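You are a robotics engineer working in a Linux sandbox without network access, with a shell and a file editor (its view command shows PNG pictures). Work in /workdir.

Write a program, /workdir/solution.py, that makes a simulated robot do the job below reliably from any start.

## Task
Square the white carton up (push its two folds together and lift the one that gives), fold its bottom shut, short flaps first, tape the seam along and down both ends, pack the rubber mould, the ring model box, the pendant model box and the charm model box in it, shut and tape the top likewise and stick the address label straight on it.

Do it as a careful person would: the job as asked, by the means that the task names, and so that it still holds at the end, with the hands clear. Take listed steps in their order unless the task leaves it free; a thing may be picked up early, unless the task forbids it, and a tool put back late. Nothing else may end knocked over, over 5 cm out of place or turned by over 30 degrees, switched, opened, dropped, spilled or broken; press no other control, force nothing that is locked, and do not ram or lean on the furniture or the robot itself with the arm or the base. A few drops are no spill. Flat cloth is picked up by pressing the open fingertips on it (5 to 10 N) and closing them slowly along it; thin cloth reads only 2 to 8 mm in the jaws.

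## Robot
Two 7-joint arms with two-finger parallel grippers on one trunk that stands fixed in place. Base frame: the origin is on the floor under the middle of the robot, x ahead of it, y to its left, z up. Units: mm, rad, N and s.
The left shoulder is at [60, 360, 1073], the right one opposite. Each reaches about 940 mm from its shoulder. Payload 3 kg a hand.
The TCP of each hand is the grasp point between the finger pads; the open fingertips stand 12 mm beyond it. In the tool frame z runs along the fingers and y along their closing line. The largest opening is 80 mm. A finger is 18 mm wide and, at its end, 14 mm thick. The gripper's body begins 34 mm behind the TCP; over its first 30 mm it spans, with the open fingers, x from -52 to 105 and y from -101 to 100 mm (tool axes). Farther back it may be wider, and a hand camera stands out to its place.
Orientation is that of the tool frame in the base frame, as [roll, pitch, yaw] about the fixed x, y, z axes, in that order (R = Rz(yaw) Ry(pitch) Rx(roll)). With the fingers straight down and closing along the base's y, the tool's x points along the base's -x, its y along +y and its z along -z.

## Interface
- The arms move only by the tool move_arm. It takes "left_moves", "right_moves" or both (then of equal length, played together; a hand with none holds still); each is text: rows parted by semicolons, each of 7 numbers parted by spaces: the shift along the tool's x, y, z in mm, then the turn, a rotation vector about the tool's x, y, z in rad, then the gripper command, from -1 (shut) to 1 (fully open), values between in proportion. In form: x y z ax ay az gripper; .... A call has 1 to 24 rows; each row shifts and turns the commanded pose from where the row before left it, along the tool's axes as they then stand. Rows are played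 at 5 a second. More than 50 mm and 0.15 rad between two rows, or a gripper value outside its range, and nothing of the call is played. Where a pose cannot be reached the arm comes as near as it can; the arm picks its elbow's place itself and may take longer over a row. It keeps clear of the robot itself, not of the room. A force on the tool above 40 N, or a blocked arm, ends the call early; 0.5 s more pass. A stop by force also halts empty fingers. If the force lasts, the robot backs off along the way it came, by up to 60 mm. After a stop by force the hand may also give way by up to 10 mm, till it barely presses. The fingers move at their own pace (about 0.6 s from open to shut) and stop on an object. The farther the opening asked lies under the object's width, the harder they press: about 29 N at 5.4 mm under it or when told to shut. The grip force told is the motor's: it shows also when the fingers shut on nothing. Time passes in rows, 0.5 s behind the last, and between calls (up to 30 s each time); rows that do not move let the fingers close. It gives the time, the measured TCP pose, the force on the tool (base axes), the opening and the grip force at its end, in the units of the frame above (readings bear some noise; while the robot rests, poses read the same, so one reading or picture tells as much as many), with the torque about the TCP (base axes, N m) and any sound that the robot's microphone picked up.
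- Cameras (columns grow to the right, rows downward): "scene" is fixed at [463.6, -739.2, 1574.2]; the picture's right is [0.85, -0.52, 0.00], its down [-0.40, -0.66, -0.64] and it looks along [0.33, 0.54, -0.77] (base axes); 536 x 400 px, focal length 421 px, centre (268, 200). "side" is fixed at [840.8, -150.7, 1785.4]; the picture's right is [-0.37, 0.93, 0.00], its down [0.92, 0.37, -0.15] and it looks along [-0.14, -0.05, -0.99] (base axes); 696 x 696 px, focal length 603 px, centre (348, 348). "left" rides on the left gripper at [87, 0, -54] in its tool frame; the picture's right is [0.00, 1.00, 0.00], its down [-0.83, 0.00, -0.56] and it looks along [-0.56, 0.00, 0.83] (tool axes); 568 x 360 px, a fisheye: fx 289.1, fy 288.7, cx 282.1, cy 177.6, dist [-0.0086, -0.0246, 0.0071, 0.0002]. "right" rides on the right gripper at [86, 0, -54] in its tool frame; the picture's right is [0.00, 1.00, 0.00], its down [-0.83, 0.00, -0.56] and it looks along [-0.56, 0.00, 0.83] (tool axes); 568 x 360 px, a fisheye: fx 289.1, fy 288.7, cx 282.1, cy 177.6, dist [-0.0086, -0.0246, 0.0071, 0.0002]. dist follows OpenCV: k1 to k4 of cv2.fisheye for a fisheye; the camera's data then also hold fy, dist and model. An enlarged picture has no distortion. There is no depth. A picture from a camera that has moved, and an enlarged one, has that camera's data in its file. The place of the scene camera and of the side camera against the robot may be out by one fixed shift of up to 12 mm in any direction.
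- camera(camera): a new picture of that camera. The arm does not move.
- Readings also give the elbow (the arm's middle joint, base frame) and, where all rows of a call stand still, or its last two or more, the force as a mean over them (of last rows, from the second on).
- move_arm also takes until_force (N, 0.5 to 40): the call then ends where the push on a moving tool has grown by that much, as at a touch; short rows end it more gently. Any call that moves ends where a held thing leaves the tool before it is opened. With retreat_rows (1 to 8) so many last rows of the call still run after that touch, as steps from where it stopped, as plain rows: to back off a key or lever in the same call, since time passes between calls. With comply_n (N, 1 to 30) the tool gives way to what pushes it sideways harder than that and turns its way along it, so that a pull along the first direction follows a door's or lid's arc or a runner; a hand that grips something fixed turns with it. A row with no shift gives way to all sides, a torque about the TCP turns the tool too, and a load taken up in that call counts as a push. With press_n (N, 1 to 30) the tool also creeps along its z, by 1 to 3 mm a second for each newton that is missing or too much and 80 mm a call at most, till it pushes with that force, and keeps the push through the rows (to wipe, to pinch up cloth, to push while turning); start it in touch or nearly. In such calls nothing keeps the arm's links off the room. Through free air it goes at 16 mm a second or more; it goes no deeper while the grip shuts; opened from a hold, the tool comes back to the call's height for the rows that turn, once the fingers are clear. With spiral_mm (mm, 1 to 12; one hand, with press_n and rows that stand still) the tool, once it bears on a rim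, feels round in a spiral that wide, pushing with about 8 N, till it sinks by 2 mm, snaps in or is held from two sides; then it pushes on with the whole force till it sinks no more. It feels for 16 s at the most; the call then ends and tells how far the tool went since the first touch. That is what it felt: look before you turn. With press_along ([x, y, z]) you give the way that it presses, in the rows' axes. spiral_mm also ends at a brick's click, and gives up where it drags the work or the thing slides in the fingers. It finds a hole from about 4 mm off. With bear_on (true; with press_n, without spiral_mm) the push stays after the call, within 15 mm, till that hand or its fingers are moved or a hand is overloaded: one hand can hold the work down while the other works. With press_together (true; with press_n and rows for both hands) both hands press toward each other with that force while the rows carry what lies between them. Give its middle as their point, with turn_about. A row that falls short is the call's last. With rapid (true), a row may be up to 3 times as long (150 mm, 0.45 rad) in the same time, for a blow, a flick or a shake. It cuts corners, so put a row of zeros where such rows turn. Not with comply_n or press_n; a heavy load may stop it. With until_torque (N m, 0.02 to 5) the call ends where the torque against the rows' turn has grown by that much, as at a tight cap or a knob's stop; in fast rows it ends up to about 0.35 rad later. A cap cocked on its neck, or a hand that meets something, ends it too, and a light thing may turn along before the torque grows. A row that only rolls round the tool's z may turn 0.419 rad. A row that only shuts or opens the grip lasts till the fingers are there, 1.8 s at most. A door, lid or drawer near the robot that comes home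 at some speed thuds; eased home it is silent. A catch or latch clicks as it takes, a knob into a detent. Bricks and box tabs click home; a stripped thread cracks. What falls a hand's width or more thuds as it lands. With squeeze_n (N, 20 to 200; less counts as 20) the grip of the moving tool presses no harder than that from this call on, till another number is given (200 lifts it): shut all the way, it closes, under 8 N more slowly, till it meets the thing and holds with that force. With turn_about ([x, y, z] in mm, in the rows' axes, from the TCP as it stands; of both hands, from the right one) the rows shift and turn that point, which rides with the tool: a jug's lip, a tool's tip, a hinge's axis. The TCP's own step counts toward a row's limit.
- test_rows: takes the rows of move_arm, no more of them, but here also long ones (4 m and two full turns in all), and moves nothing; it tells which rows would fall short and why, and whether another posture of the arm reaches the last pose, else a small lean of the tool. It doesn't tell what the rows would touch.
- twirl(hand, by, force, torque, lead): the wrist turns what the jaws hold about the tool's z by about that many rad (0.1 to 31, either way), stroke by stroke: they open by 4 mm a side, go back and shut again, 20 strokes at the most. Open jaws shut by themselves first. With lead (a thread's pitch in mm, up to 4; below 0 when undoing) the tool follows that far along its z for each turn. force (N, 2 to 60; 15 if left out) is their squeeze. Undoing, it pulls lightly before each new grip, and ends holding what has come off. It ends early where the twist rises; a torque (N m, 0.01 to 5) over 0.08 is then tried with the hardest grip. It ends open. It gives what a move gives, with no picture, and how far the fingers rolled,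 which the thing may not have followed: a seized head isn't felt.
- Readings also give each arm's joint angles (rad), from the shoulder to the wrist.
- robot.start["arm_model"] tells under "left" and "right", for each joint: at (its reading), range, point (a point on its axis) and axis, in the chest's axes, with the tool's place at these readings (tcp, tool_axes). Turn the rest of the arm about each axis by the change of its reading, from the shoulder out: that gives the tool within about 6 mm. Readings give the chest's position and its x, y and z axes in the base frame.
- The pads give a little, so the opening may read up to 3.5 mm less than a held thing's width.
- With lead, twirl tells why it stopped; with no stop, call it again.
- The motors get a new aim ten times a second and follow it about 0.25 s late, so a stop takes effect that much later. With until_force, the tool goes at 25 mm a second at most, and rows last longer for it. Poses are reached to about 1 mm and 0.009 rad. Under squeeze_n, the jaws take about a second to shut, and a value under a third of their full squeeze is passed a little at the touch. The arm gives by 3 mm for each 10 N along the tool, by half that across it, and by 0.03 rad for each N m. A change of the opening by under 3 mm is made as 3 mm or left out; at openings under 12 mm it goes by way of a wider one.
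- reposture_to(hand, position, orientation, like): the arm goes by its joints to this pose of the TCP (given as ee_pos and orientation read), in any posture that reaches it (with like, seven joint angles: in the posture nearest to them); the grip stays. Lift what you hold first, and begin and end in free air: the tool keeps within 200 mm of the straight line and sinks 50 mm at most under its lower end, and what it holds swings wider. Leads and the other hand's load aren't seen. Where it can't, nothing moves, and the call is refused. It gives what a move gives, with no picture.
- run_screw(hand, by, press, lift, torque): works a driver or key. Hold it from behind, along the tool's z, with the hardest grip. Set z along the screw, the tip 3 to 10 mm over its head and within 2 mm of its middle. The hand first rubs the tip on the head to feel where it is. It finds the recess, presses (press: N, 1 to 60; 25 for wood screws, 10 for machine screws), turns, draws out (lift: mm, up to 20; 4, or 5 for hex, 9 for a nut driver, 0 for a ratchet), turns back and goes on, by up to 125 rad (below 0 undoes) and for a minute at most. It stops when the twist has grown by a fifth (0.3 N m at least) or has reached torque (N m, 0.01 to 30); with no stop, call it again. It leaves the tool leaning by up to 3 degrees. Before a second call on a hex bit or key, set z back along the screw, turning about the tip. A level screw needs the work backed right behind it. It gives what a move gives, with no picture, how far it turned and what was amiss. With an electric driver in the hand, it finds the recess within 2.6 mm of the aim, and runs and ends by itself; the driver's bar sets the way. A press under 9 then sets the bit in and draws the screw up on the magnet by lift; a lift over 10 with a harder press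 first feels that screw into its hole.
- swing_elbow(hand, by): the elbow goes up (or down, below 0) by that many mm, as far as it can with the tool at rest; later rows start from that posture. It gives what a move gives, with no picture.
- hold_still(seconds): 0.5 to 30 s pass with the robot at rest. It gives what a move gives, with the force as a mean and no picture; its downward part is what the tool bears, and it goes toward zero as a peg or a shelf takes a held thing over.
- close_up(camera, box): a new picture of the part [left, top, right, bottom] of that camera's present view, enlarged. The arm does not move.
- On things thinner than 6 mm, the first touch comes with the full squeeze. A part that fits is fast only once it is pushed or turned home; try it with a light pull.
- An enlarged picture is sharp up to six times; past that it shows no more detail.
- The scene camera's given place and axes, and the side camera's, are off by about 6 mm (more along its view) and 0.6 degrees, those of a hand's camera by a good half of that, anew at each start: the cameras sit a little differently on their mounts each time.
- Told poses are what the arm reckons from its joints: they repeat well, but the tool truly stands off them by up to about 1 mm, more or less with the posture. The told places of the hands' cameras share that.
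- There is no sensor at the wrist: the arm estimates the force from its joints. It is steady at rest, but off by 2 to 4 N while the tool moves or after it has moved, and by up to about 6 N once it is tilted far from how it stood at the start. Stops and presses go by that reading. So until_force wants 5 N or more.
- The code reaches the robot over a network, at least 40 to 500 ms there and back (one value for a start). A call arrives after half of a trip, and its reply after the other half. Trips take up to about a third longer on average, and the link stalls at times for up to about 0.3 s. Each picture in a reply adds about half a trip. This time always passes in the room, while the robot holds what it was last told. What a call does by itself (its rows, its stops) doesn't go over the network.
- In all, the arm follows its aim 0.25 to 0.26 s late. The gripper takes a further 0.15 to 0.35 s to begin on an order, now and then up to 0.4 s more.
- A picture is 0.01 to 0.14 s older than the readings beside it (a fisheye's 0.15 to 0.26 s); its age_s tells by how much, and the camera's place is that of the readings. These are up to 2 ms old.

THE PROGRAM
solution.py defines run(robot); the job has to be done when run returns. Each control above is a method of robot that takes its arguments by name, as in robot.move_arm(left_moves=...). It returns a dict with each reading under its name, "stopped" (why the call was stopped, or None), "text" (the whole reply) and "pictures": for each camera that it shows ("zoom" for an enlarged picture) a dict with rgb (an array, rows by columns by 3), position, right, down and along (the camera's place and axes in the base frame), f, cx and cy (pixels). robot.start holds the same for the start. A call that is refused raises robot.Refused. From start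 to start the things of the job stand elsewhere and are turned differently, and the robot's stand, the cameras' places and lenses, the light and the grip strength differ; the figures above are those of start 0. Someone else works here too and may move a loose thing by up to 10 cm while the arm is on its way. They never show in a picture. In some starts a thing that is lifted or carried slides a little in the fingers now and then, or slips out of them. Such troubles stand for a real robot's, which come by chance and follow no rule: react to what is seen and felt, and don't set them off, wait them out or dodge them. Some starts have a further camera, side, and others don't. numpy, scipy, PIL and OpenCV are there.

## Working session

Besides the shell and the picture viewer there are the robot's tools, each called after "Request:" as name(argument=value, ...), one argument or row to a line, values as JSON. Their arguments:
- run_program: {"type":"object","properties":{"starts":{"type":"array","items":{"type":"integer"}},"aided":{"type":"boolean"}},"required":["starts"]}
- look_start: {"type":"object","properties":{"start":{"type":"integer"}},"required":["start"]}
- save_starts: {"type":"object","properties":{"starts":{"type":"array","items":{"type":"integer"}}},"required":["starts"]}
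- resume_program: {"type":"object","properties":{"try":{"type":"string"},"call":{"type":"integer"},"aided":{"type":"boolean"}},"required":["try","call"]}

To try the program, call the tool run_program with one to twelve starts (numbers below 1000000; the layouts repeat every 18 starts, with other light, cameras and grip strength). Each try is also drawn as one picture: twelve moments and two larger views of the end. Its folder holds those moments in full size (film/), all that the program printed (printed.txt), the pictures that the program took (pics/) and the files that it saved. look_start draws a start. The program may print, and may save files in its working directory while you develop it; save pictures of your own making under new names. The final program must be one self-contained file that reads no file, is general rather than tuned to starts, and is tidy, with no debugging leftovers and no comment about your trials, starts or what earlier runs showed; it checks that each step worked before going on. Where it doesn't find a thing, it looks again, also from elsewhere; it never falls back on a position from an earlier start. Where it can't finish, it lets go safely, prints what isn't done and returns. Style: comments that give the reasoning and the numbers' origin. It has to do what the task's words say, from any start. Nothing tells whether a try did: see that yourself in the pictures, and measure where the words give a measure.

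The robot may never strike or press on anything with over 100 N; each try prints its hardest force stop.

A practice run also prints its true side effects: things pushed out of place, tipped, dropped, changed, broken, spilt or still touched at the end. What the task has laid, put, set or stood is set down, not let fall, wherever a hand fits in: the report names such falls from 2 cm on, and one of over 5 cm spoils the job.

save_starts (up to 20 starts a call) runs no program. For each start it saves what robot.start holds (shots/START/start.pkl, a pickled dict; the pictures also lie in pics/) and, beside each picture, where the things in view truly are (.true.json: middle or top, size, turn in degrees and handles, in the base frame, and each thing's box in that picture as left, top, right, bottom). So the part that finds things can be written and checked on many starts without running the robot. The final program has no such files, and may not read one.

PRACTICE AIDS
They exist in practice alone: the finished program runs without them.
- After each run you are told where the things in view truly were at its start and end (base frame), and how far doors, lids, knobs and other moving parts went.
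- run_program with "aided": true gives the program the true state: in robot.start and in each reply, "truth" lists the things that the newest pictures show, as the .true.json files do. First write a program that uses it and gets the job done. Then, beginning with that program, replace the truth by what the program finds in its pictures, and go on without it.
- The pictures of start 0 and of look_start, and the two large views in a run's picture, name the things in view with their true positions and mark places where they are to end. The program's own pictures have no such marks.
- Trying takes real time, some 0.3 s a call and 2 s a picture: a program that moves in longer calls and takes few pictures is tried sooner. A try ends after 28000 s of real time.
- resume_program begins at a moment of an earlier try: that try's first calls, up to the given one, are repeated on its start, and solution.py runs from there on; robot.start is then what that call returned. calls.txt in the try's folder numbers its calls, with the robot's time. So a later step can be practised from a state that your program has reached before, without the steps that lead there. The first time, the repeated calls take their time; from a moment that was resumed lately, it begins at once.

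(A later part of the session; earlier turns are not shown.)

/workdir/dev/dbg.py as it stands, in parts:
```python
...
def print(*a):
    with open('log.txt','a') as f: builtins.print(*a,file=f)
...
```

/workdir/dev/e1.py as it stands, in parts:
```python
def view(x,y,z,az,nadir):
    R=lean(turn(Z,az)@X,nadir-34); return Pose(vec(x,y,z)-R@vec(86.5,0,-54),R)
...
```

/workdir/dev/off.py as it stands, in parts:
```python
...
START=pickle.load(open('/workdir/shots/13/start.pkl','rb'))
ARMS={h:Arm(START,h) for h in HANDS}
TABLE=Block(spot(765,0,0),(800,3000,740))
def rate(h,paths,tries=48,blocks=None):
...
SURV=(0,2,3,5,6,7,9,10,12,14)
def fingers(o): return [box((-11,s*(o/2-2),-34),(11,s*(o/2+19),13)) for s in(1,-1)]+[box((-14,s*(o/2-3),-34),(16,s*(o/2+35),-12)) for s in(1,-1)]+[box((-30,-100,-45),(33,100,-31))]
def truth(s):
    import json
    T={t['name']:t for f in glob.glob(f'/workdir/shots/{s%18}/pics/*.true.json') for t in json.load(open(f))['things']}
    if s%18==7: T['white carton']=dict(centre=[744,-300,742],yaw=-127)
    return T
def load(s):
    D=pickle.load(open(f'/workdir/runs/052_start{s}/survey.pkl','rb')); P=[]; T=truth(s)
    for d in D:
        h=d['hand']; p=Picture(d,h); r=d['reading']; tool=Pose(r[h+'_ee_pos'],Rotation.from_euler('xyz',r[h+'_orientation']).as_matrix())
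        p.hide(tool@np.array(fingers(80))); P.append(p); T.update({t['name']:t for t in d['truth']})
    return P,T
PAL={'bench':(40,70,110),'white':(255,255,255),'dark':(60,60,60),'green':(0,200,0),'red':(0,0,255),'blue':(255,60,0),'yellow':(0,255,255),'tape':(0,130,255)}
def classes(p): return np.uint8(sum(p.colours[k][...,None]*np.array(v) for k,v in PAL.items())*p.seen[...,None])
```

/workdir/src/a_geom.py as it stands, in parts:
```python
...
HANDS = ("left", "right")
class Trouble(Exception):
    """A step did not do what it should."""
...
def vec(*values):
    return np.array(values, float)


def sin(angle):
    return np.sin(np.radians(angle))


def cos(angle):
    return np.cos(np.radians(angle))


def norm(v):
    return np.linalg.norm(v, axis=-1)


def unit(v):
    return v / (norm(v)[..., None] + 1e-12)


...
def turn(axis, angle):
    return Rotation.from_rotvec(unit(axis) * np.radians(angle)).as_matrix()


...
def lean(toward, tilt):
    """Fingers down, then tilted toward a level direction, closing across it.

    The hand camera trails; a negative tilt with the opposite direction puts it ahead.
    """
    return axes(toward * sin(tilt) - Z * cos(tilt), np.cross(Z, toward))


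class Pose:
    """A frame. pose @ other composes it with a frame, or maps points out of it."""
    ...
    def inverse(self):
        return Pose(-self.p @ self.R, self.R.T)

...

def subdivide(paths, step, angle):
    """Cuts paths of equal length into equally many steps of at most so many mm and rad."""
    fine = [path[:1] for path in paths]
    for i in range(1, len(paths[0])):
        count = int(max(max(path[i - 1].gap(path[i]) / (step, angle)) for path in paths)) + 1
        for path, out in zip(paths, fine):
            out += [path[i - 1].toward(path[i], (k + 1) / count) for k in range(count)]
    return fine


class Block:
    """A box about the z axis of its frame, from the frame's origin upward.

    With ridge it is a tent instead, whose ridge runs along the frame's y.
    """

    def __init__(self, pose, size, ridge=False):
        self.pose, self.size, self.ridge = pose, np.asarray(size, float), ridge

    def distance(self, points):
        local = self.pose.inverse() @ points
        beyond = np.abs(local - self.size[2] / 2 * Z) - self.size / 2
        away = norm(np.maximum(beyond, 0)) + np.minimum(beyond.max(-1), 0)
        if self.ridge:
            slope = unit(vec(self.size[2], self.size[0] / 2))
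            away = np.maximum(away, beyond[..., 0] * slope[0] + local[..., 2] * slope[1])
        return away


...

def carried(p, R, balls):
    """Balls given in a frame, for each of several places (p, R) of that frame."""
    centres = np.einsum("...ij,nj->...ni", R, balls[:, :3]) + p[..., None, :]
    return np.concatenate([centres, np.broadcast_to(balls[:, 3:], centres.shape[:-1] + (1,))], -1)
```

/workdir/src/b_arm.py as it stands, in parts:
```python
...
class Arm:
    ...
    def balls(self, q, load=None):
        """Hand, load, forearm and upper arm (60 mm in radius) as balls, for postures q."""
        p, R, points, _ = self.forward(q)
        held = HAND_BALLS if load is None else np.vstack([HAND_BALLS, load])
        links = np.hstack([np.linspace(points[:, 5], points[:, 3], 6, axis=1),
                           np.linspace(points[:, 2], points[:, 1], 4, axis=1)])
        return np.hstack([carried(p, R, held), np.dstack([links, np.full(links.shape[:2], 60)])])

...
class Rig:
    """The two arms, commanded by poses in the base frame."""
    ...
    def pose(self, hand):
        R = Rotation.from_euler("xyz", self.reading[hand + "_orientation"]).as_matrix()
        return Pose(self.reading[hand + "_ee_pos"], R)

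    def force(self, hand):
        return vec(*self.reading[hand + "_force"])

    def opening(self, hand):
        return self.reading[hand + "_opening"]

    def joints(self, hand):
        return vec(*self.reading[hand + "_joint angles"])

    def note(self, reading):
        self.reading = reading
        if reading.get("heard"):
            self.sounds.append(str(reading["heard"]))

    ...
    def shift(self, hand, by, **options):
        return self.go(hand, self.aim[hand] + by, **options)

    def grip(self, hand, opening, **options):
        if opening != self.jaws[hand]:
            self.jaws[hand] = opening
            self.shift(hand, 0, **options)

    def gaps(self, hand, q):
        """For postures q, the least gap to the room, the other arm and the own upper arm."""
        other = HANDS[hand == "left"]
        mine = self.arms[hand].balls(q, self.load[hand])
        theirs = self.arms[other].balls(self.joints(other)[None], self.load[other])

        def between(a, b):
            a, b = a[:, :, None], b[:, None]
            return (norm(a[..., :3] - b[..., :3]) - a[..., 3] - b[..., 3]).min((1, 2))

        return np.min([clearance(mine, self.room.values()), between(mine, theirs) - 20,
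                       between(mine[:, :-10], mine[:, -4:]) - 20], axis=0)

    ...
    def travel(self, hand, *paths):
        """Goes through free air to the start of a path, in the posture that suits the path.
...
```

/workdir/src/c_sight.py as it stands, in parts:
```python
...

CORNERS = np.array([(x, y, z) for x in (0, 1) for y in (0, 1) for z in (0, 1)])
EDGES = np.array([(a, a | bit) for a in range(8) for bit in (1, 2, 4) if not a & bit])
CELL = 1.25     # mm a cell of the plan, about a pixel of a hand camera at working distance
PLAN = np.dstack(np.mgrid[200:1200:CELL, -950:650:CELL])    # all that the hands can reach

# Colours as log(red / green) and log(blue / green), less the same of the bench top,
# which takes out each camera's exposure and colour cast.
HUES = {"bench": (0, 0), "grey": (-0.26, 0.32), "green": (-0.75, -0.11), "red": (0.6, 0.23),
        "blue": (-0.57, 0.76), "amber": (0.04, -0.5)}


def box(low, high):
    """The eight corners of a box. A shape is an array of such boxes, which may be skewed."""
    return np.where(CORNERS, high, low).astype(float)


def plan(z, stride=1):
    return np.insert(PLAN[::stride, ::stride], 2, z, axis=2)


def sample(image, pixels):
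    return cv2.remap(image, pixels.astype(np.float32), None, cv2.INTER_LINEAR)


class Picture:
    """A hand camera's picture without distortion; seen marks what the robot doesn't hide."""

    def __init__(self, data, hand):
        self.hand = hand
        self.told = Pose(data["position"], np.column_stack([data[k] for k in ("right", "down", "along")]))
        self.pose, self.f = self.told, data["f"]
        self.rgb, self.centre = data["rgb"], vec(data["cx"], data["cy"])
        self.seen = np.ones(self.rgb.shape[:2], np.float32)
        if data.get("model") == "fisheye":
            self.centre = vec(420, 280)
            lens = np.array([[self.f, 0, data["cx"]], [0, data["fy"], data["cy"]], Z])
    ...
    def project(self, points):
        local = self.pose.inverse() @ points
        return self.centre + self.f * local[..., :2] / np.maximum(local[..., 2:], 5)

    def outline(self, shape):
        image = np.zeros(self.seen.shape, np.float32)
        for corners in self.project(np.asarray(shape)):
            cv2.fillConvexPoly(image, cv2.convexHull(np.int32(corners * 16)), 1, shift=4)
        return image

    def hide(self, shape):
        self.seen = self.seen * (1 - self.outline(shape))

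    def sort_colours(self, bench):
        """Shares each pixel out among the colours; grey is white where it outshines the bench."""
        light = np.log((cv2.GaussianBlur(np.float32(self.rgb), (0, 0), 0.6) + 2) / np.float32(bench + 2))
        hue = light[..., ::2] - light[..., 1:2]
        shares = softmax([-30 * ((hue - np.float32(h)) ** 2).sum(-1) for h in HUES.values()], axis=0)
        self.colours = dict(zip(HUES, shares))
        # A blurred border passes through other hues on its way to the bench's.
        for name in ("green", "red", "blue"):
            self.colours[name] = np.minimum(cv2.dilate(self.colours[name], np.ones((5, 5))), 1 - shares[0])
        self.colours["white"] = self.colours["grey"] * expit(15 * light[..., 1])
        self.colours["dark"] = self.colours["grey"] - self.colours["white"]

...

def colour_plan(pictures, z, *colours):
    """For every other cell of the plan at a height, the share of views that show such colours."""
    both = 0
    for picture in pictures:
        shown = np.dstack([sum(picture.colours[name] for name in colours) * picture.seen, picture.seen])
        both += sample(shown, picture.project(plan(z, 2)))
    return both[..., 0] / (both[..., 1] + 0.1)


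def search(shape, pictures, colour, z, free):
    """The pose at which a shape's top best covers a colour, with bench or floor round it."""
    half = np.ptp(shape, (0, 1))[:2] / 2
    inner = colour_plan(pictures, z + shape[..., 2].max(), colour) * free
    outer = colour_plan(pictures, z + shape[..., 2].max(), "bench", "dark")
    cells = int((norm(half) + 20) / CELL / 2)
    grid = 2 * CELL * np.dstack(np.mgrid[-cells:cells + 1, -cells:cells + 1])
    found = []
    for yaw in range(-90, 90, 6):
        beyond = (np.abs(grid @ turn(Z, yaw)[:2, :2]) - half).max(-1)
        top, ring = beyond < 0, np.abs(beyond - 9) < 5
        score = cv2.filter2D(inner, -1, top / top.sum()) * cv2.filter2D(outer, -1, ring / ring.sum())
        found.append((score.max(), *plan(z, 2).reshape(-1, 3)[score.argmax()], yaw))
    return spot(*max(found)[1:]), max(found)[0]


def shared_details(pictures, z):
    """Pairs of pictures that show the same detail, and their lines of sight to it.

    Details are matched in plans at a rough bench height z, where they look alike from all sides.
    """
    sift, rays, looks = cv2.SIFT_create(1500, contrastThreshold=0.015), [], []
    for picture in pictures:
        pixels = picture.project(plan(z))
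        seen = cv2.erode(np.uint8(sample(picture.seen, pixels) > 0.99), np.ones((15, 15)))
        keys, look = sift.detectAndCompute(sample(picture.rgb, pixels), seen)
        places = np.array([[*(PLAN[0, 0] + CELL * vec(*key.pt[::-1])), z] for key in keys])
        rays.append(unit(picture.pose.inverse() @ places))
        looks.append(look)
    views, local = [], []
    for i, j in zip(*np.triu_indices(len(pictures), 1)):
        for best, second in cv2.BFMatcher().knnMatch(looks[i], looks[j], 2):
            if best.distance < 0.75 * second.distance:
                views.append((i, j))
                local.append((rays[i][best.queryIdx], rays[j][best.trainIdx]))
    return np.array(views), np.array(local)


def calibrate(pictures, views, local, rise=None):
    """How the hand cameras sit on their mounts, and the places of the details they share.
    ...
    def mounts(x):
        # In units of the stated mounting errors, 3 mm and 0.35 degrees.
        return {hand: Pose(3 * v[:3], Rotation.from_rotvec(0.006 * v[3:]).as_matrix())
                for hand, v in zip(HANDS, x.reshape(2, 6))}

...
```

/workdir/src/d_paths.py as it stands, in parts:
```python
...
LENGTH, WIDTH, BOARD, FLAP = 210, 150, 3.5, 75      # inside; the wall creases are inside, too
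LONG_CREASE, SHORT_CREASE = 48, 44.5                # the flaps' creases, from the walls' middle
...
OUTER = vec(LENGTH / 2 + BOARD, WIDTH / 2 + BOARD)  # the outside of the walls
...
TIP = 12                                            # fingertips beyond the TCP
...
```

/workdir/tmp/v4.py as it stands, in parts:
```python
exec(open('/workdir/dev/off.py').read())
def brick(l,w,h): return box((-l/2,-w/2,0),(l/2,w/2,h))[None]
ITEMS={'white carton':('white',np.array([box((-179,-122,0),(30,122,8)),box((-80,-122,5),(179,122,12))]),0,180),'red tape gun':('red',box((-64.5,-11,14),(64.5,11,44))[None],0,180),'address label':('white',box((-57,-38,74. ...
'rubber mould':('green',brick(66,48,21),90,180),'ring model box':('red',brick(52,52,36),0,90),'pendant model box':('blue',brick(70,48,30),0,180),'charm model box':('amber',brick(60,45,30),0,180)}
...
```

```bash
cd /workdir && python3 - <<'E'
s=open('src/a_geom.py').read()
s=s[:s.index('class Block:')]+'''CORNERS = np.array([(x, y, z) for x in (0, 1) for y in (0, 1) for z in (0, 1)])
EDGES = np.array([(a, a | bit) for a in range(8) for bit in (1, 2, 4) if not a & bit])


def boxes(*spans):
    """A shape: the eight corners each of boxes given as x from, to, y from, to, z from, to."""
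    return np.array([np.where(CORNERS, span[1::2], span[::2]) for span in spans], float)


def brick(length, width, height):
    return boxes((-length / 2, length / 2, -width / 2, width / 2, 0, height))


def filled(shape):
    """A shape as balls (centre and radius) of no size, at most 35 mm apart."""
    points = []
    for corners in shape:
        sides = corners[[4, 2, 1]] - corners[0]
        shares = np.meshgrid(*[np.linspace(0, 1, int(side / 35) + 2) for side in norm(sides)])
        points.append(corners[0] + np.reshape(shares, (3, -1)).T @ sides)
    return np.insert(np.vstack(points), 3, 0, axis=1)


def clearance(balls, shape):
    """Least gap between balls (..., n, 4) and the boxes of a shape."""
    least = np.full(balls.shape[:-2], 1e3)
    for corners in shape:
        sides = corners[[4, 2, 1]] - corners[0]
        beyond = np.abs((balls[..., :3] - corners.mean(0)) @ unit(sides).T) - norm(sides) / 2
        away = norm(np.maximum(beyond, 0)) + np.minimum(beyond.max(-1), 0)
        least = np.minimum(least, (away - balls[..., 3]).min(-1, initial=1e3))
    return least


'''+s[s.index('def carried('):].rstrip()+'\n\n\n'
s=s.replace('''def subdivide(''','''def stacked(poses):
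    return np.array([pose.p for pose in poses]), np.array([pose.R for pose in poses])


def subdivide(''')
open('src/a_geom.py','w').write(s)

s=open('src/c_sight.py').read()
s=s[:s.index('CORNERS = ')]+s[s.index('CELL = '):]
s=s[:s.index('def box(low')]+s[s.index('def plan('):]
s=s.replace('self.project(np.asarray(shape))','self.project(shape)').replace('("green", "red", "blue"):','("green", "red", "blue", "amber"):')
s=s[:s.index('def colour_plan(')]+'''def shown(pictures, points, *colours):
    """For a table of points, the share of the pictures seeing them that show such colours."""
    both = 0
    for picture in pictures:
        share = sum(picture.colours[name] for name in colours)
        both += sample(np.dstack([share * picture.seen, picture.seen]), picture.project(points))
    return both[..., 0] / (both[..., 1] + 0.05)


def search(shape, pictures, colour, z, taken):
    """The pose at which the rim of a shape's top best shows a colour, with bench or floor round it.

    The middle doesn't count, as it may bear print. Nothing is sought within the shape taken.
    """
    half, cells = np.ptp(shape, (0, 1))[:2] / 2, plan(z + shape[..., 2].max(), 2)
    free = clearance(np.insert(cells, 3, 0, axis=2)[:, :, None], taken) > 0
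    inner, outer = shown(pictures, cells, colour) * free, shown(pictures, cells, "bench", "dark")
    count = int((norm(half) + 20) / CELL / 2)
    grid = 2 * CELL * np.dstack(np.mgrid[-count:count + 1, -count:count + 1])
    found = []
    for yaw in range(-90, 90, 6):
        beyond = (np.abs(grid @ turn(Z, yaw)[:2, :2]) - half).max(-1)
        top, ring = np.abs(beyond + 3) < 4, np.abs(beyond - 10) < 5
        score = cv2.filter2D(inner, -1, top / top.sum()) * cv2.filter2D(outer, -1, ring / ring.sum())
        found.append((score.max(), *cells.reshape(-1, 3)[score.argmax()], yaw))
    return spot(*max(found)[1:])


'''+s[s.index('def shared_details('):]
open('src/c_sight.py','w').write(s)

s=open('src/b_arm.py').read()
s=s.replace('self.room.values()','self.obstacles()').replace('''    def note(self, reading):''','''    def obstacles(self, *ignored):
        return [box for name, shape in self.room.items() if name not in ignored for box in shape]

    def note(self, reading):''')
s=s.replace('''    def grip(self, hand''','''    def touch(self, hand, by, force=6):
        """Moves by at most so much, until the hand meets something; gives where it did."""
        if not self.shift(hand, by, step=3, until_force=force):
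            raise Trouble("the %s hand did not feel what it went for" % hand)
        return self.pose(hand)

    def bear(self, hand, force):
        """Presses down with about that force from a touch; the arm gives 0.35 mm a newton."""
        self.shift(hand, (self.force(hand)[2] - force) * 0.35 * Z, step=2)

    def grip(self, hand''')
s=s.replace('''        other = HANDS[hand == "left"]
        mine = self.arms[hand].balls(q, self.load[hand])
        theirs = self.arms[other].balls(self.joints(other)[None], self.load[other])
''','''        mine, theirs = self.arms[hand].balls(q, self.load[hand]), self.other_arm(hand)
''').replace('''    def gaps(self, hand, q):''','''    def other_arm(self, hand):
        other = HANDS[hand == "left"]
        return self.arms[other].balls(self.joints(other)[None], self.load[other])

    def gaps(self, hand, q):''')
s=s.rstrip()+'''

    def park(self, hand):
        """Takes a hand up and aside, out of the other's way and view."""
        side = self.arms[hand].side
        self.travel(hand, [Pose(vec(420, side * 500 - 120, 1180), lean(X, 0))])


'''
open('src/b_arm.py','w').write(s)
E
cat > src/e_eyes.py <<'E'
# ---------------------------------------------------------------- finding things

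class Thing:
    """What to look for: the colour and shape of a telling part, and the room the whole takes up."""

    def __init__(self, colour, shape, bulk=None):
        self.colour, self.shape, self.bulk = colour, shape, shape if bulk is None else bulk


# In packing order: the two large boxes go underneath.
GOODS = {"pendant model box": Thing("blue", brick(70, 48, 30)),
         "ring model box": Thing("red", brick(52, 52, 36)),
         "charm model box": Thing("amber", brick(60, 45, 30)),
         "rubber mould": Thing("green", brick(66, 48, 21))}
# The flat carton lies on its left part only. The gun is known by its handle (x toward its
# roll), the feeder by the label on it (x away from the label's free end).
THINGS = {"carton": Thing("white", boxes((-179, 30, -122, 122, 0, 8), (-80, 179, -122, 122, 5, 12))),
          "gun": Thing("red", boxes((-64.5, 64.5, -11, 11, 14, 44)),
                       boxes((-66, 70, -12, 12, 0, 46), (66, 178, -30, 82, 0, 59), (150, 242, -48, 25, 0, 59))),
          "feeder": Thing("white", boxes((-57, 57, -38, 38, 74.5, 75)),
                          boxes((-33, 86, -61, 61, 0, 76), (-57, -33, -38, 38, 70, 76))),
          **GOODS}
LEAFLET = Pose(0 * Z, turn(Y, 30)) @ boxes((0, 3, -210, 210, 0, 300))      # an A3 sheet, leaning back
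CAMERA = vec(86.5, 0, -54)      # in the tool frame; it looks 34 degrees past the fingers' direction
# Camera x, y, heading and angle from the vertical. They cover the arms' common reach, and their
# headings differ widely so that they also show how the cameras are mounted.
SURVEY = {"left": ((430, 250, 0, 25), (460, -60, 60, 30), (480, 0, -15, 18), (600, 420, -80, 45)),
          "right": ((500, -240, 10, 22), (600, -200, -75, 35), (430, -520, 0, 25), (600, -580, 80, 45))}


def viewpoint(place, yaw, angle):
    R = lean(turn(Z, yaw) @ X, angle - 34)
    return Pose(place - R @ CAMERA, R)


def carton_shape(skew, lower, upper):
    """The opened carton: the angle between its walls, and how far in the flaps of each end are.

    The flaps are listed as far, left, near, right.
    """
    parts = [boxes((-OUTER[0], OUTER[0], -OUTER[1], OUTER[1], -LONG_CREASE, LONG_CREASE))]
    sides = 2 * [(LENGTH / 2, WIDTH / 2, SHORT_CREASE), (WIDTH / 2, LENGTH / 2, LONG_CREASE)]
    for end, angles in ((-1, lower), (1, upper)):
        for k, (angle, (out, half, height)) in enumerate(zip(angles, sides)):
            crease = spot(0, 0, 0, 90 * k) @ Pose(vec(out + BOARD / 2, 0, height), turn(Y, -angle))
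            parts.append(crease @ brick(BOARD, 2 * half, FLAP) * (1, 1, end))
    return np.vstack(parts) @ np.array([X, vec(cos(skew), sin(skew), 0), Z])


class Eyes:
    """The hand cameras and what they have found; keeps the rig's picture of the room up to date."""

    def __init__(self, rig):
        self.rig = rig
        self.mounts, self.bench_colour, self.places = {}, {}, {}
        self.top = self.front = self.right = self.left = None

    def shoot(self, hand):
        rig = self.rig
        picture = Picture(rig.robot.camera(camera=hand)["pictures"][hand], hand)
        jaw = rig.opening(hand) / 2
        finger = boxes((-11, 11, jaw - 2, jaw + 19, -34, 13), (-14, 16, jaw - 3, jaw + 35, -34, -12),
                       (-30, 33, 0, 100, -45, -31))
        picture.hide(rig.pose(hand) @ np.vstack([finger, finger * (1, -1, 1)]))
        picture.hide(np.array([ball[:3] + 0.9 * ball[3] * (2 * CORNERS - 1) @ picture.pose.R.T
                               for ball in rig.other_arm(hand)[0]
                               if (picture.pose.inverse() @ ball[:3])[2] > ball[3]]).reshape(-1, 8, 3))
        if self.mounts:
            picture.pose = picture.told @ self.mounts[hand]
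            picture.sort_colours(self.bench_colour[hand])
        return picture

    def look(self, hand, target, yaw, distance=360, angle=35):
        """A picture of a point, from as near that heading as the arm comes with ease."""
        views = []
        for aside in (0, -20, 20, -45, 45, -75, 75):
            for slant in (angle, angle - 15, angle + 10):
                ray = turn(Z, yaw + aside) @ vec(sin(slant), 0, -cos(slant))
                # The fingers hide the far side of the picture, so the camera aims beyond the point.
                views.append([viewpoint(target - distance * ray, yaw + aside, slant + 8)])
        self.rig.travel(hand, *views)
        return self.shoot(hand)

    def look_round(self, hand):
        pictures = []
        for x, y, yaw, angle in SURVEY[hand]:
            self.rig.travel(hand, [viewpoint(vec(x, y, 1180), yaw, angle)])
            pictures.append(self.shoot(hand))
        return pictures

    def survey(self):
        """Calibrates the cameras and finds the bench and all on it."""
        rig = self.rig
        lowest = min(rig.pose(hand).p[2] for hand in HANDS)
        rig.room["bench"] = boxes((200, 2000, -1500, 1500, 0, min(lowest, 980) - 40))
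        rig.park("right")
        pictures = self.look_round("left") + self.look_round("right")
        details = shared_details(pictures, lowest - 270)
        self.mounts, points = calibrate(pictures, *details)
        for hand in HANDS:
            pixels = np.vstack([p.rgb[p.seen > 0.99] for p in pictures if p.hand == hand]).astype(float)
            self.bench_colour[hand] = np.median(pixels[pixels[:, 0] > 1.4 * pixels[:, 2]], axis=0)
        for picture in pictures:
            picture.pose = picture.told @ self.mounts[picture.hand]
            picture.sort_colours(self.bench_colour[picture.hand])
        # The lowest details are those on the flat carton.
        self.top = np.percentile(points[:, 2], 5) - 10
        self.furnish(pictures, points, rise=15)
        seen = np.median([place.p[2] for place in self.places.values()]) - 1

        rig.travel("right", *[[Pose(p + 50 * Z, lean(X, 0)), Pose(p, lean(X, 0))]
                              for p in self.free_spots(vec(500, -400, 0), 50)[:30]])
        self.top = rig.touch("right", -75 * Z).p[2] - TIP - 0.5
        rig.shift("right", 120 * Z)
        self.mounts, points = calibrate(pictures, *details, rise=self.top - seen)
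        for picture in pictures:
            picture.pose = picture.told @ self.mounts[picture.hand]
        self.furnish(pictures, points)

    def furnish(self, pictures, points, rise=0):
        cells = plan(self.top, 2)
        bench = shown(pictures, cells, "bench") > 0.5
        self.front = cells[np.argmax(bench.sum(1) > 0.3 * bench.sum(1).max()), 0, 0]
        self.right, self.left = cells[0, bench.sum(0) > 0.4 * bench.sum(0).max(), 1][[0, -1]]
        # The benches on either side are not mapped; the arms keep above and off them.
        self.rig.room["bench"] = boxes((self.front, 2000, -1500, 1500, 0, self.top))
        self.rig.room["neighbours"] = boxes(*[
            (self.front + back, 2000, edge + side * aside, side * 1500, 0, self.top + height)
            for edge, side in ((self.left, 1), (self.right, -1))
            for back, aside, height in ((0, 30, 45), (300, 100, 280))])
        self.find_leaflet(pictures, points)
        for name in THINGS:
            self.spot(name, pictures, rise)

    def find_leaflet(self, pictures, points):
        """Its print gives many details in one leaning plane; its outline then gives its ends."""
        points = points[(points[:, 2] > self.top + 20) & (points[:, 1] < self.left) & (points[:, 1] > self.right)]
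        votes = []
        for yaw in range(-45, 46):
            local = spot(0, 0, self.top, yaw).inverse() @ points
            foot = local[:, 0] - local[:, 2] * sin(30) / cos(30)
            for x in foot[local[:, 2] > 90]:
                along = local[np.abs(foot - x) < 4, 1]
                votes.append((len(along), x, np.percentile(along, [5, 95]).mean(), yaw))
        if votes:
            _, x, y, yaw = max(votes)
            guess = spot(0, 0, self.top, yaw) @ spot(x, y, 0)
            self.rig.room["leaflet"] = locate(LEAFLET, guess, pictures, "white", 80)[0] @ LEAFLET

    def spot(self, name, pictures, rise=0):
        """Finds a thing in these pictures, where it was or else anywhere; gives its pose or None."""
        thing, share = THINGS[name], 0
        if name in self.places:
            known = self.places[name]
            place, share = locate(thing.shape, spot(*known.p[:2], self.top, known.yaw), pictures, thing.colour)
        if share < 0.45:
            guess = search(thing.shape, pictures, thing.colour, self.top, self.rig.obstacles(name))
            place, share = locate(thing.shape, self.facing(name, guess, pictures), pictures, thing.colour, 16, rise)
        if share > 0.4:
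            self.places[name], self.rig.room[name] = place, place @ thing.bulk
            return place

    @staticmethod
    def facing(name, guess, pictures):
        """Settles which way round an oblong lies."""
        def evidence(pose):
            if name == "gun":
                return shown(pictures, pose @ boxes((100, 145, 5, 45, 50, 58)), "red", "amber").mean()
            if name == "feeder":
                return shown(pictures, pose @ boxes((65, 78, -45, 45, 74, 75)), "dark").mean()
            return pose.R[:, 0] @ vec(0.3, -1, 0)

        return max(guess, guess @ spot(0, 0, 0, 180), key=evidence)

    def find(self, name, hand, pictures):
        """Like spot, but looks again, and then from all round, if the thing isn't seen."""
        place = self.spot(name, pictures) if pictures else None
        if not place and name in self.places:
            place = self.spot(name, [self.look(hand, self.places[name].p, 0, 420, 25)])
        place = place or self.spot(name, self.look_round(hand))
        if not place:
            raise Trouble("the %s was not found" % name)
        return place

    def free_spots(self, near, margin, avoided=()):
        """Points on the bench with so much room round them, the nearest first."""
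        points = plan(self.top, 16).reshape(-1, 3)
        points = points[(points[:, 0] > self.front + margin) & (points[:, 1] > self.right + margin)
                        & (points[:, 1] < self.left - margin)]
        room = clearance(np.insert(points, 3, 0, axis=1)[:, None], [*self.rig.obstacles("bench"), *avoided])
        return sorted(points[room > margin], key=lambda p: norm((p - near)[:2]))


E
python3 - <<'E'
s=open('/workdir/dev/off.py').read()
s=s.replace("TABLE=Block(spot(765,0,0),(800,3000,740))","TABLE=boxes((365,1200,-1500,1500,0,740))[0]")
s=s[:s.index('def fingers(')]+s[s.index('def truth('):s.index('def load(')]+s[s.index('PAL='):]+'''
class Fake:
    class Refused(Exception): pass
    def __init__(s): s.start=START
def replay(f):
    """runs Eyes.survey on saved pictures"""
    D=pickle.load(open(f,'rb')); robot=Fake(); rig=Rig(robot); eyes=Eyes(rig); T={}
    def look_round(h):
        out=[]
        for d in D:
            if d['hand']==h:
                rig.reading=d['reading']; robot.camera=lambda camera:{'pictures':{h:d}}; out.append(eyes.shoot(h)); T.update({t['name']:t for t in d['truth'] or []})
        return out
    eyes.look_round=look_round; rig.park=rig.shift=lambda *a,**k:0; rig.travel=lambda h,*p:p[0]; rig.touch=lambda *a:Pose(vec(0,0,752.5))
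    eyes.survey(); return eyes,T
def drawroom(room,extra=(),name=''):
    im=np.full((330,480,3),255,np.uint8); px=lambda P:np.int32(np.stack([(520-P[...,1])/2.9,(1200-P[...,0])/2.9],-1))
    for n,sh in room.items():
        for c in sh: cv2.fillConvexPoly(im,cv2.convexHull(px(c)),{'bench':(170,200,230),'neighbours':(220,220,220),'carton':(255,255,255),'leaflet':(150,150,150),'feeder':(0,0,0)}.get(n) or PAL[THINGS[n].colour])
    for sh,col in extra:
        for c in sh: cv2.polylines(im,[cv2.convexHull(px(c))],True,col)
    cv2.putText(im,str(name),(3,20),0,.7,(0,0,255),2); return im
def grid(ims,n):
    ims=list(ims)+[0*ims[0]]*(-len(ims)%n); cv2.imwrite('/workdir/tmp/m.png',np.vstack([np.hstack(ims[i:i+n]) for i in range(0,len(ims),n)]))
'''
s=s.replace("'yellow':(0,255,255),'tape':(0,130,255)","'amber':(0,200,255)")
open('/workdir/dev/off.py','w').write(s)
E
cat > tmp/v6.py <<'E'
exec(open('/workdir/dev/off.py').read())
import sys,os,re
ims=[]; os.makedirs('tmp/rooms',exist_ok=True)
_l=locate; Q=[]
def locate(*a):
    r=_l(*a); Q.append(int(r[1]*100)); return r
for f in sys.argv[1:]:
    s=int(re.search(r'start(\d+)',f)[1]); Q.clear(); t=time.time(); e,T=replay(f); T={**truth(s),**T}
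    print(s,'%.0fs'%(time.time()-t),e.front,e.right,e.left,[n for n in THINGS if n not in e.places],Q,'err',max(norm(e.places[n].p[:2]-T[n]['centre'][:2]) for n in GOODS if n in e.places).round(1),e.rig.room['leaflet'][0,[0,2],:2].round().ravel())
    pickle.dump(dict(room=e.rig.room,places={n:(p.p,p.R) for n,p in e.places.items()},edges=(e.front,e.right,e.left)),open(f'tmp/rooms/{s%18}.pkl','wb'))
    ims.append(drawroom(e.rig.room,name=s))
grid(ims,4)
E
python3 tmp/v6.py $(ls runs/052_*/survey.pkl | sort -V)
```

```text
0 16s 482.5 -927.5 272.5 ['gun'] [14, 69, 8, 46, 87, 88, 76, 91, 5, 69, 8, 45, 79, 85, 75, 85] err 1.3 [ 891. -258.  731.  130.]
2 17s 385.0 -780.0 425.0 ['feeder'] [50, 62, 67, 8, 79, 87, 88, 89, 54, 65, 66, 7, 71, 85, 76, 85] err 1.1 [ 790. -353.  838.   64.]
3 17s 332.5 -882.5 325.0 ['feeder'] [59, 58, 73, 13, 73, 78, 88, 89, 55, 58, 75, 12, 70, 77, 88, 85] err 0.9 [ 814. -437.  804.  -18.]
5 16s 432.5 -830.0 375.0 ['feeder'] [59, 70, 74, 14, 88, 88, 86, 87, 58, 66, 70, 11, 84, 86, 84, 87] err 2.7 [ 905. -497.  868.  -78.]
6 14s 432.5 -825.0 375.0 [] [57, 70, 60, 49, 73, 78, 84, 83, 62, 70, 59, 46, 68, 74, 78, 79] err 1.7 [ 846. -415.  878.    4.]
7 13s 532.5 -927.5 277.5 [] [12, 65, 76, 50, 89, 83, 81, 89, 4, 66, 76, 50, 87, 81, 74, 87] err 2.0 [ 723. -155.  871.  238.]
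9 15s 335.0 -925.0 275.0 ['feeder'] [67, 71, 75, 11, 71, 78, 79, 84, 67, 72, 75, 11, 66, 75, 77, 84] err 1.4 [ 816. -571.  813. -151.]
10 15s 332.5 -875.0 322.5 [] [61, 67, 49, 65, 81, 72, 73, 80, 54, 67, 49, 78, 71, 65, 51, 72] err 1.7 [ 793. -408.  809.   12.]
12 16s 432.5 -827.5 375.0 ['feeder'] [57, 71, 79, 8, 70, 83, 83, 59, 58, 71, 79, 9, 68, 85, 80, 60] err 1.1 [ 869. -433.  845.  -13.]
14 15s 385.0 -830.0 375.0 ['feeder'] [58, 52, 59, 8, 84, 91, 79, 93, 54, 50, 64, 7, 75, 90, 80, 88] err 1.5 [ 820. -527.  818. -107.]
```

```bash
cd /workdir && python3 - <<'E'
s=open('src/c_sight.py').read()
s=s.replace('''    """The pose at which the rim of a shape's top best shows a colour, with bench or floor round it.

    The middle doesn't count, as it may bear print. Nothing is sought within the shape taken.
''','''    """The pose at which a shape's top best covers a colour, with bench or floor round it.

    Nothing is sought within the shape taken.
''').replace("np.abs(beyond + 3) < 4,","beyond < 0,")
open('src/c_sight.py','w').write(s)
s=open('src/e_eyes.py').read()
s=s.replace('''        self.find_leaflet(pictures, points)
        for name in THINGS:
            self.spot(name, pictures, rise)
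''','''        for name in THINGS:
            self.spot(name, pictures, rise)
        self.find_leaflet(pictures, points)
''').replace('''        points = points[(points[:, 2] > self.top + 20) & (points[:, 1] < self.left) & (points[:, 1] > self.right)]
''','''        points = points[(points[:, 1] < self.left) & (points[:, 1] > self.right) & (points[:, 0] > self.front)]
        points = points[distances(points, self.rig.obstacles("leaflet")) > 15]
''').replace("for x in foot[local[:, 2] > 90]:","for x in foot[::len(foot) // 40 + 1]:").replace('''clearance(np.insert(points, 3, 0, axis=1)[:, None], [''','distances(points, [')
open('src/e_eyes.py','w').write(s)
s=open('src/c_sight.py').read()
s=s.replace("clearance(np.insert(cells, 3, 0, axis=2)[:, :, None], taken)","distances(cells, taken)")
open('src/c_sight.py','w').write(s)
s=open('src/a_geom.py').read()
s=s.replace('''def carried(''','''def distances(points, shape):
    return clearance(np.insert(points, 3, 0, axis=-1)[..., None, :], shape)


def carried(''')
open('src/a_geom.py','w').write(s)
E
export OMP_NUM_THREADS=1; python3 tmp/v6.py $(ls runs/052_*/survey.pkl | sort -V)
```

```text
0 14s 482.5 -927.5 272.5 ['charm model box'] [69, 65, 46, 87, 88, 24, 91, 49, 69, 66, 45, 79, 84, 23, 84, 51] err 0.9 [ 961. -587.  861. -180.]
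2 14s 385.0 -780.0 425.0 ['feeder'] [62, 67, 8, 78, 87, 88, 89, 51, 65, 66, 6, 70, 85, 75, 84, 51] err 1.2 [ 790. -353.  838.   65.]
3 16s 332.5 -882.5 325.0 ['feeder'] [58, 73, 13, 73, 78, 40, 89, 59, 58, 74, 12, 70, 77, 24, 20, 85, 54] err 10.1 [ 815. -437.  804.  -18.]
5 13s 432.5 -830.0 375.0 ['feeder'] [70, 74, 14, 88, 88, 86, 87, 59, 69, 71, 11, 84, 86, 84, 87, 58] err 2.7 [ 905. -497.  868.  -78.]
6 13s 432.5 -825.0 375.0 [] [70, 60, 52, 73, 78, 83, 83, 56, 70, 59, 46, 68, 74, 78, 79, 62] err 1.7 [ 846. -415.  878.    4.]
7 16s 532.5 -927.5 277.5 ['gun', 'ring model box', 'charm model box'] [66, 9, 50, 89, 26, 31, 89, 35, 65, 14, 51, 88, 18, 21, 88, 48] err 1.7 [1023. -538. 1023. -118.]
9 14s 335.0 -925.0 275.0 ['feeder'] [71, 75, 13, 71, 78, 79, 84, 66, 71, 75, 11, 66, 76, 77, 84, 67] err 1.4 [ 815. -571.  813. -151.]
10 14s 332.5 -875.0 322.5 ['charm model box'] [67, 48, 65, 81, 72, 30, 80, 59, 69, 53, 82, 72, 68, 24, 72, 59] err 2.1 [ 793. -408.  810.   11.]
12 14s 432.5 -827.5 375.0 ['feeder'] [71, 79, 9, 70, 83, 83, 59, 58, 71, 79, 7, 68, 85, 80, 60, 58] err 1.2 [ 869. -433.  845.  -13.]
14 15s 385.0 -830.0 375.0 ['feeder', 'charm model box'] [52, 59, 8, 84, 91, 36, 93, 59, 53, 65, 7, 76, 90, 35, 87, 57] err 0.5 [ 820. -527.  818. -107.]
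```

```bash
cd /workdir && cat >> dev/off.py <<'E'
def overlay(p,shapes,im=None):
    im=p.rgb[:,:,::-1].copy() if im is None else im; im=np.uint8(im*(0.5+0.5*p.seen[...,None]))
    for sh in shapes: cv2.drawContours(im,cv2.findContours(np.uint8(p.outline(sh)),cv2.RETR_EXTERNAL,1)[0],-1,(255,0,255))
    return im[::-1,::-1]
E
cat > tmp/v7.py <<'E'
exec(open('/workdir/dev/off.py').read())
_l=locate; L=[]
def locate(*a):
    r=_l(*a); L.append((a,r)); print(a[3],a[1].p,round(a[1].yaw),'->',r[0].p,round(r[0].yaw),round(r[1],2)); return r
e,T=replay('runs/052_start2/survey.pkl'); print(T['address label'])
grid([overlay(L[0][0][2][k],[r[0]@a[0] for a,r in L[-8:]])[100:480,60:780] for k in(0,2)],2)
E
python3 tmp/v7.py | tail -9
```

```text
white [ 571.05 -202.62  740.  ] -65 -> [ 571.   -202.45  740.  ] -65 0.65
red [ 622.77 -594.16  740.  ] 38 -> [ 622.51 -592.91  740.  ] 38 0.67
white [702.5 172.5 815. ] -174 -> [703.98 185.2  815.  ] -170 0.06
blue [541.42 204.93 740.  ] 1 -> [541.16 204.94 740.  ] 1 0.7
red [472.91  45.43 740.  ] -119 -> [472.48  45.64 740.  ] -119 0.85
amber [476.63 132.39 740.  ] -16 -> [476.26 133.21 740.  ] -16 0.76
green [586.95 120.95 740.  ] -86 -> [586.86 121.71 740.  ] -86 0.84
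white [ 813.27 -121.49  740.  ] -6 -> [ 813.97 -144.13  740.  ] -7 0.51
{'name': 'address label', 'centre': [700.0, 172.0, 815.0], 'size': [76.0, 114.0, 0.0], 'yaw': -83.0, 'tilt': 0, 'foot_top_z': [814.0, 816.0]}
```

```bash
cd /workdir && python3 - <<'E'
s=open('src/c_sight.py').read()
s=s.replace("*cells.reshape(-1, 3)[score.argmax()], yaw))","*cells.reshape(-1, 3)[score.argmax(), :2], z, yaw))")
s=s.replace("top, ring = beyond < 0, np.abs","top, ring = (beyond < 0) - 0.6 * (beyond < -9), np.abs")
s=s.replace("    Nothing is sought within the shape taken.\n","    The middle counts less, as it may bear print. Nothing is sought within the shape taken.\n")
open('src/c_sight.py','w').write(s)
E
export OMP_NUM_THREADS=1; python3 tmp/v6.py $(ls runs/052_*/survey.pkl | sort -V)
```

```text
0 14s 482.5 -927.5 272.5 [] [69, 65, 92, 87, 88, 76, 90, 49, 68, 66, 92, 80, 84, 75, 84, 51] err 1.2 [ 962. -587.  860. -180.]
2 13s 382.5 -780.0 425.0 [] [63, 67, 92, 78, 87, 88, 89, 50, 66, 65, 92, 73, 86, 76, 83, 49] err 1.3 [ 790. -353.  837.   64.]
3 13s 332.5 -882.5 325.0 [] [58, 73, 92, 73, 78, 88, 89, 60, 58, 74, 91, 69, 77, 88, 84, 56] err 0.9 [ 815. -437.  804.  -17.]
5 13s 432.5 -830.0 375.0 [] [70, 74, 90, 88, 88, 86, 88, 59, 69, 70, 90, 84, 86, 84, 87, 58] err 2.7 [ 905. -497.  868.  -78.]
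6 13s 432.5 -825.0 375.0 [] [70, 58, 82, 73, 79, 83, 83, 56, 70, 59, 83, 68, 71, 77, 77, 62] err 1.7 [ 846. -415.  879.    4.]
7 14s 532.5 -927.5 277.5 ['charm model box'] [65, 77, 94, 89, 84, 33, 89, 35, 67, 77, 91, 86, 79, 37, 85, 48] err 1.9 [1023. -537. 1023. -117.]
9 13s 335.0 -925.0 275.0 [] [71, 75, 88, 71, 79, 79, 84, 67, 71, 75, 90, 64, 74, 76, 83, 66] err 1.5 [ 816. -571.  813. -151.]
10 13s 332.5 -877.5 322.5 [] [66, 48, 79, 81, 73, 73, 80, 59, 67, 48, 79, 69, 63, 51, 70, 53] err 1.6 [ 793. -407.  810.   12.]
12 13s 432.5 -830.0 375.0 [] [70, 79, 89, 69, 83, 83, 59, 57, 71, 77, 89, 66, 85, 81, 60, 58] err 1.1 [ 870. -433.  845.  -13.]
14 13s 385.0 -830.0 375.0 [] [52, 59, 93, 84, 91, 80, 93, 58, 52, 67, 94, 74, 90, 80, 86, 57] err 1.2 [ 821. -527.  818. -107.]
```

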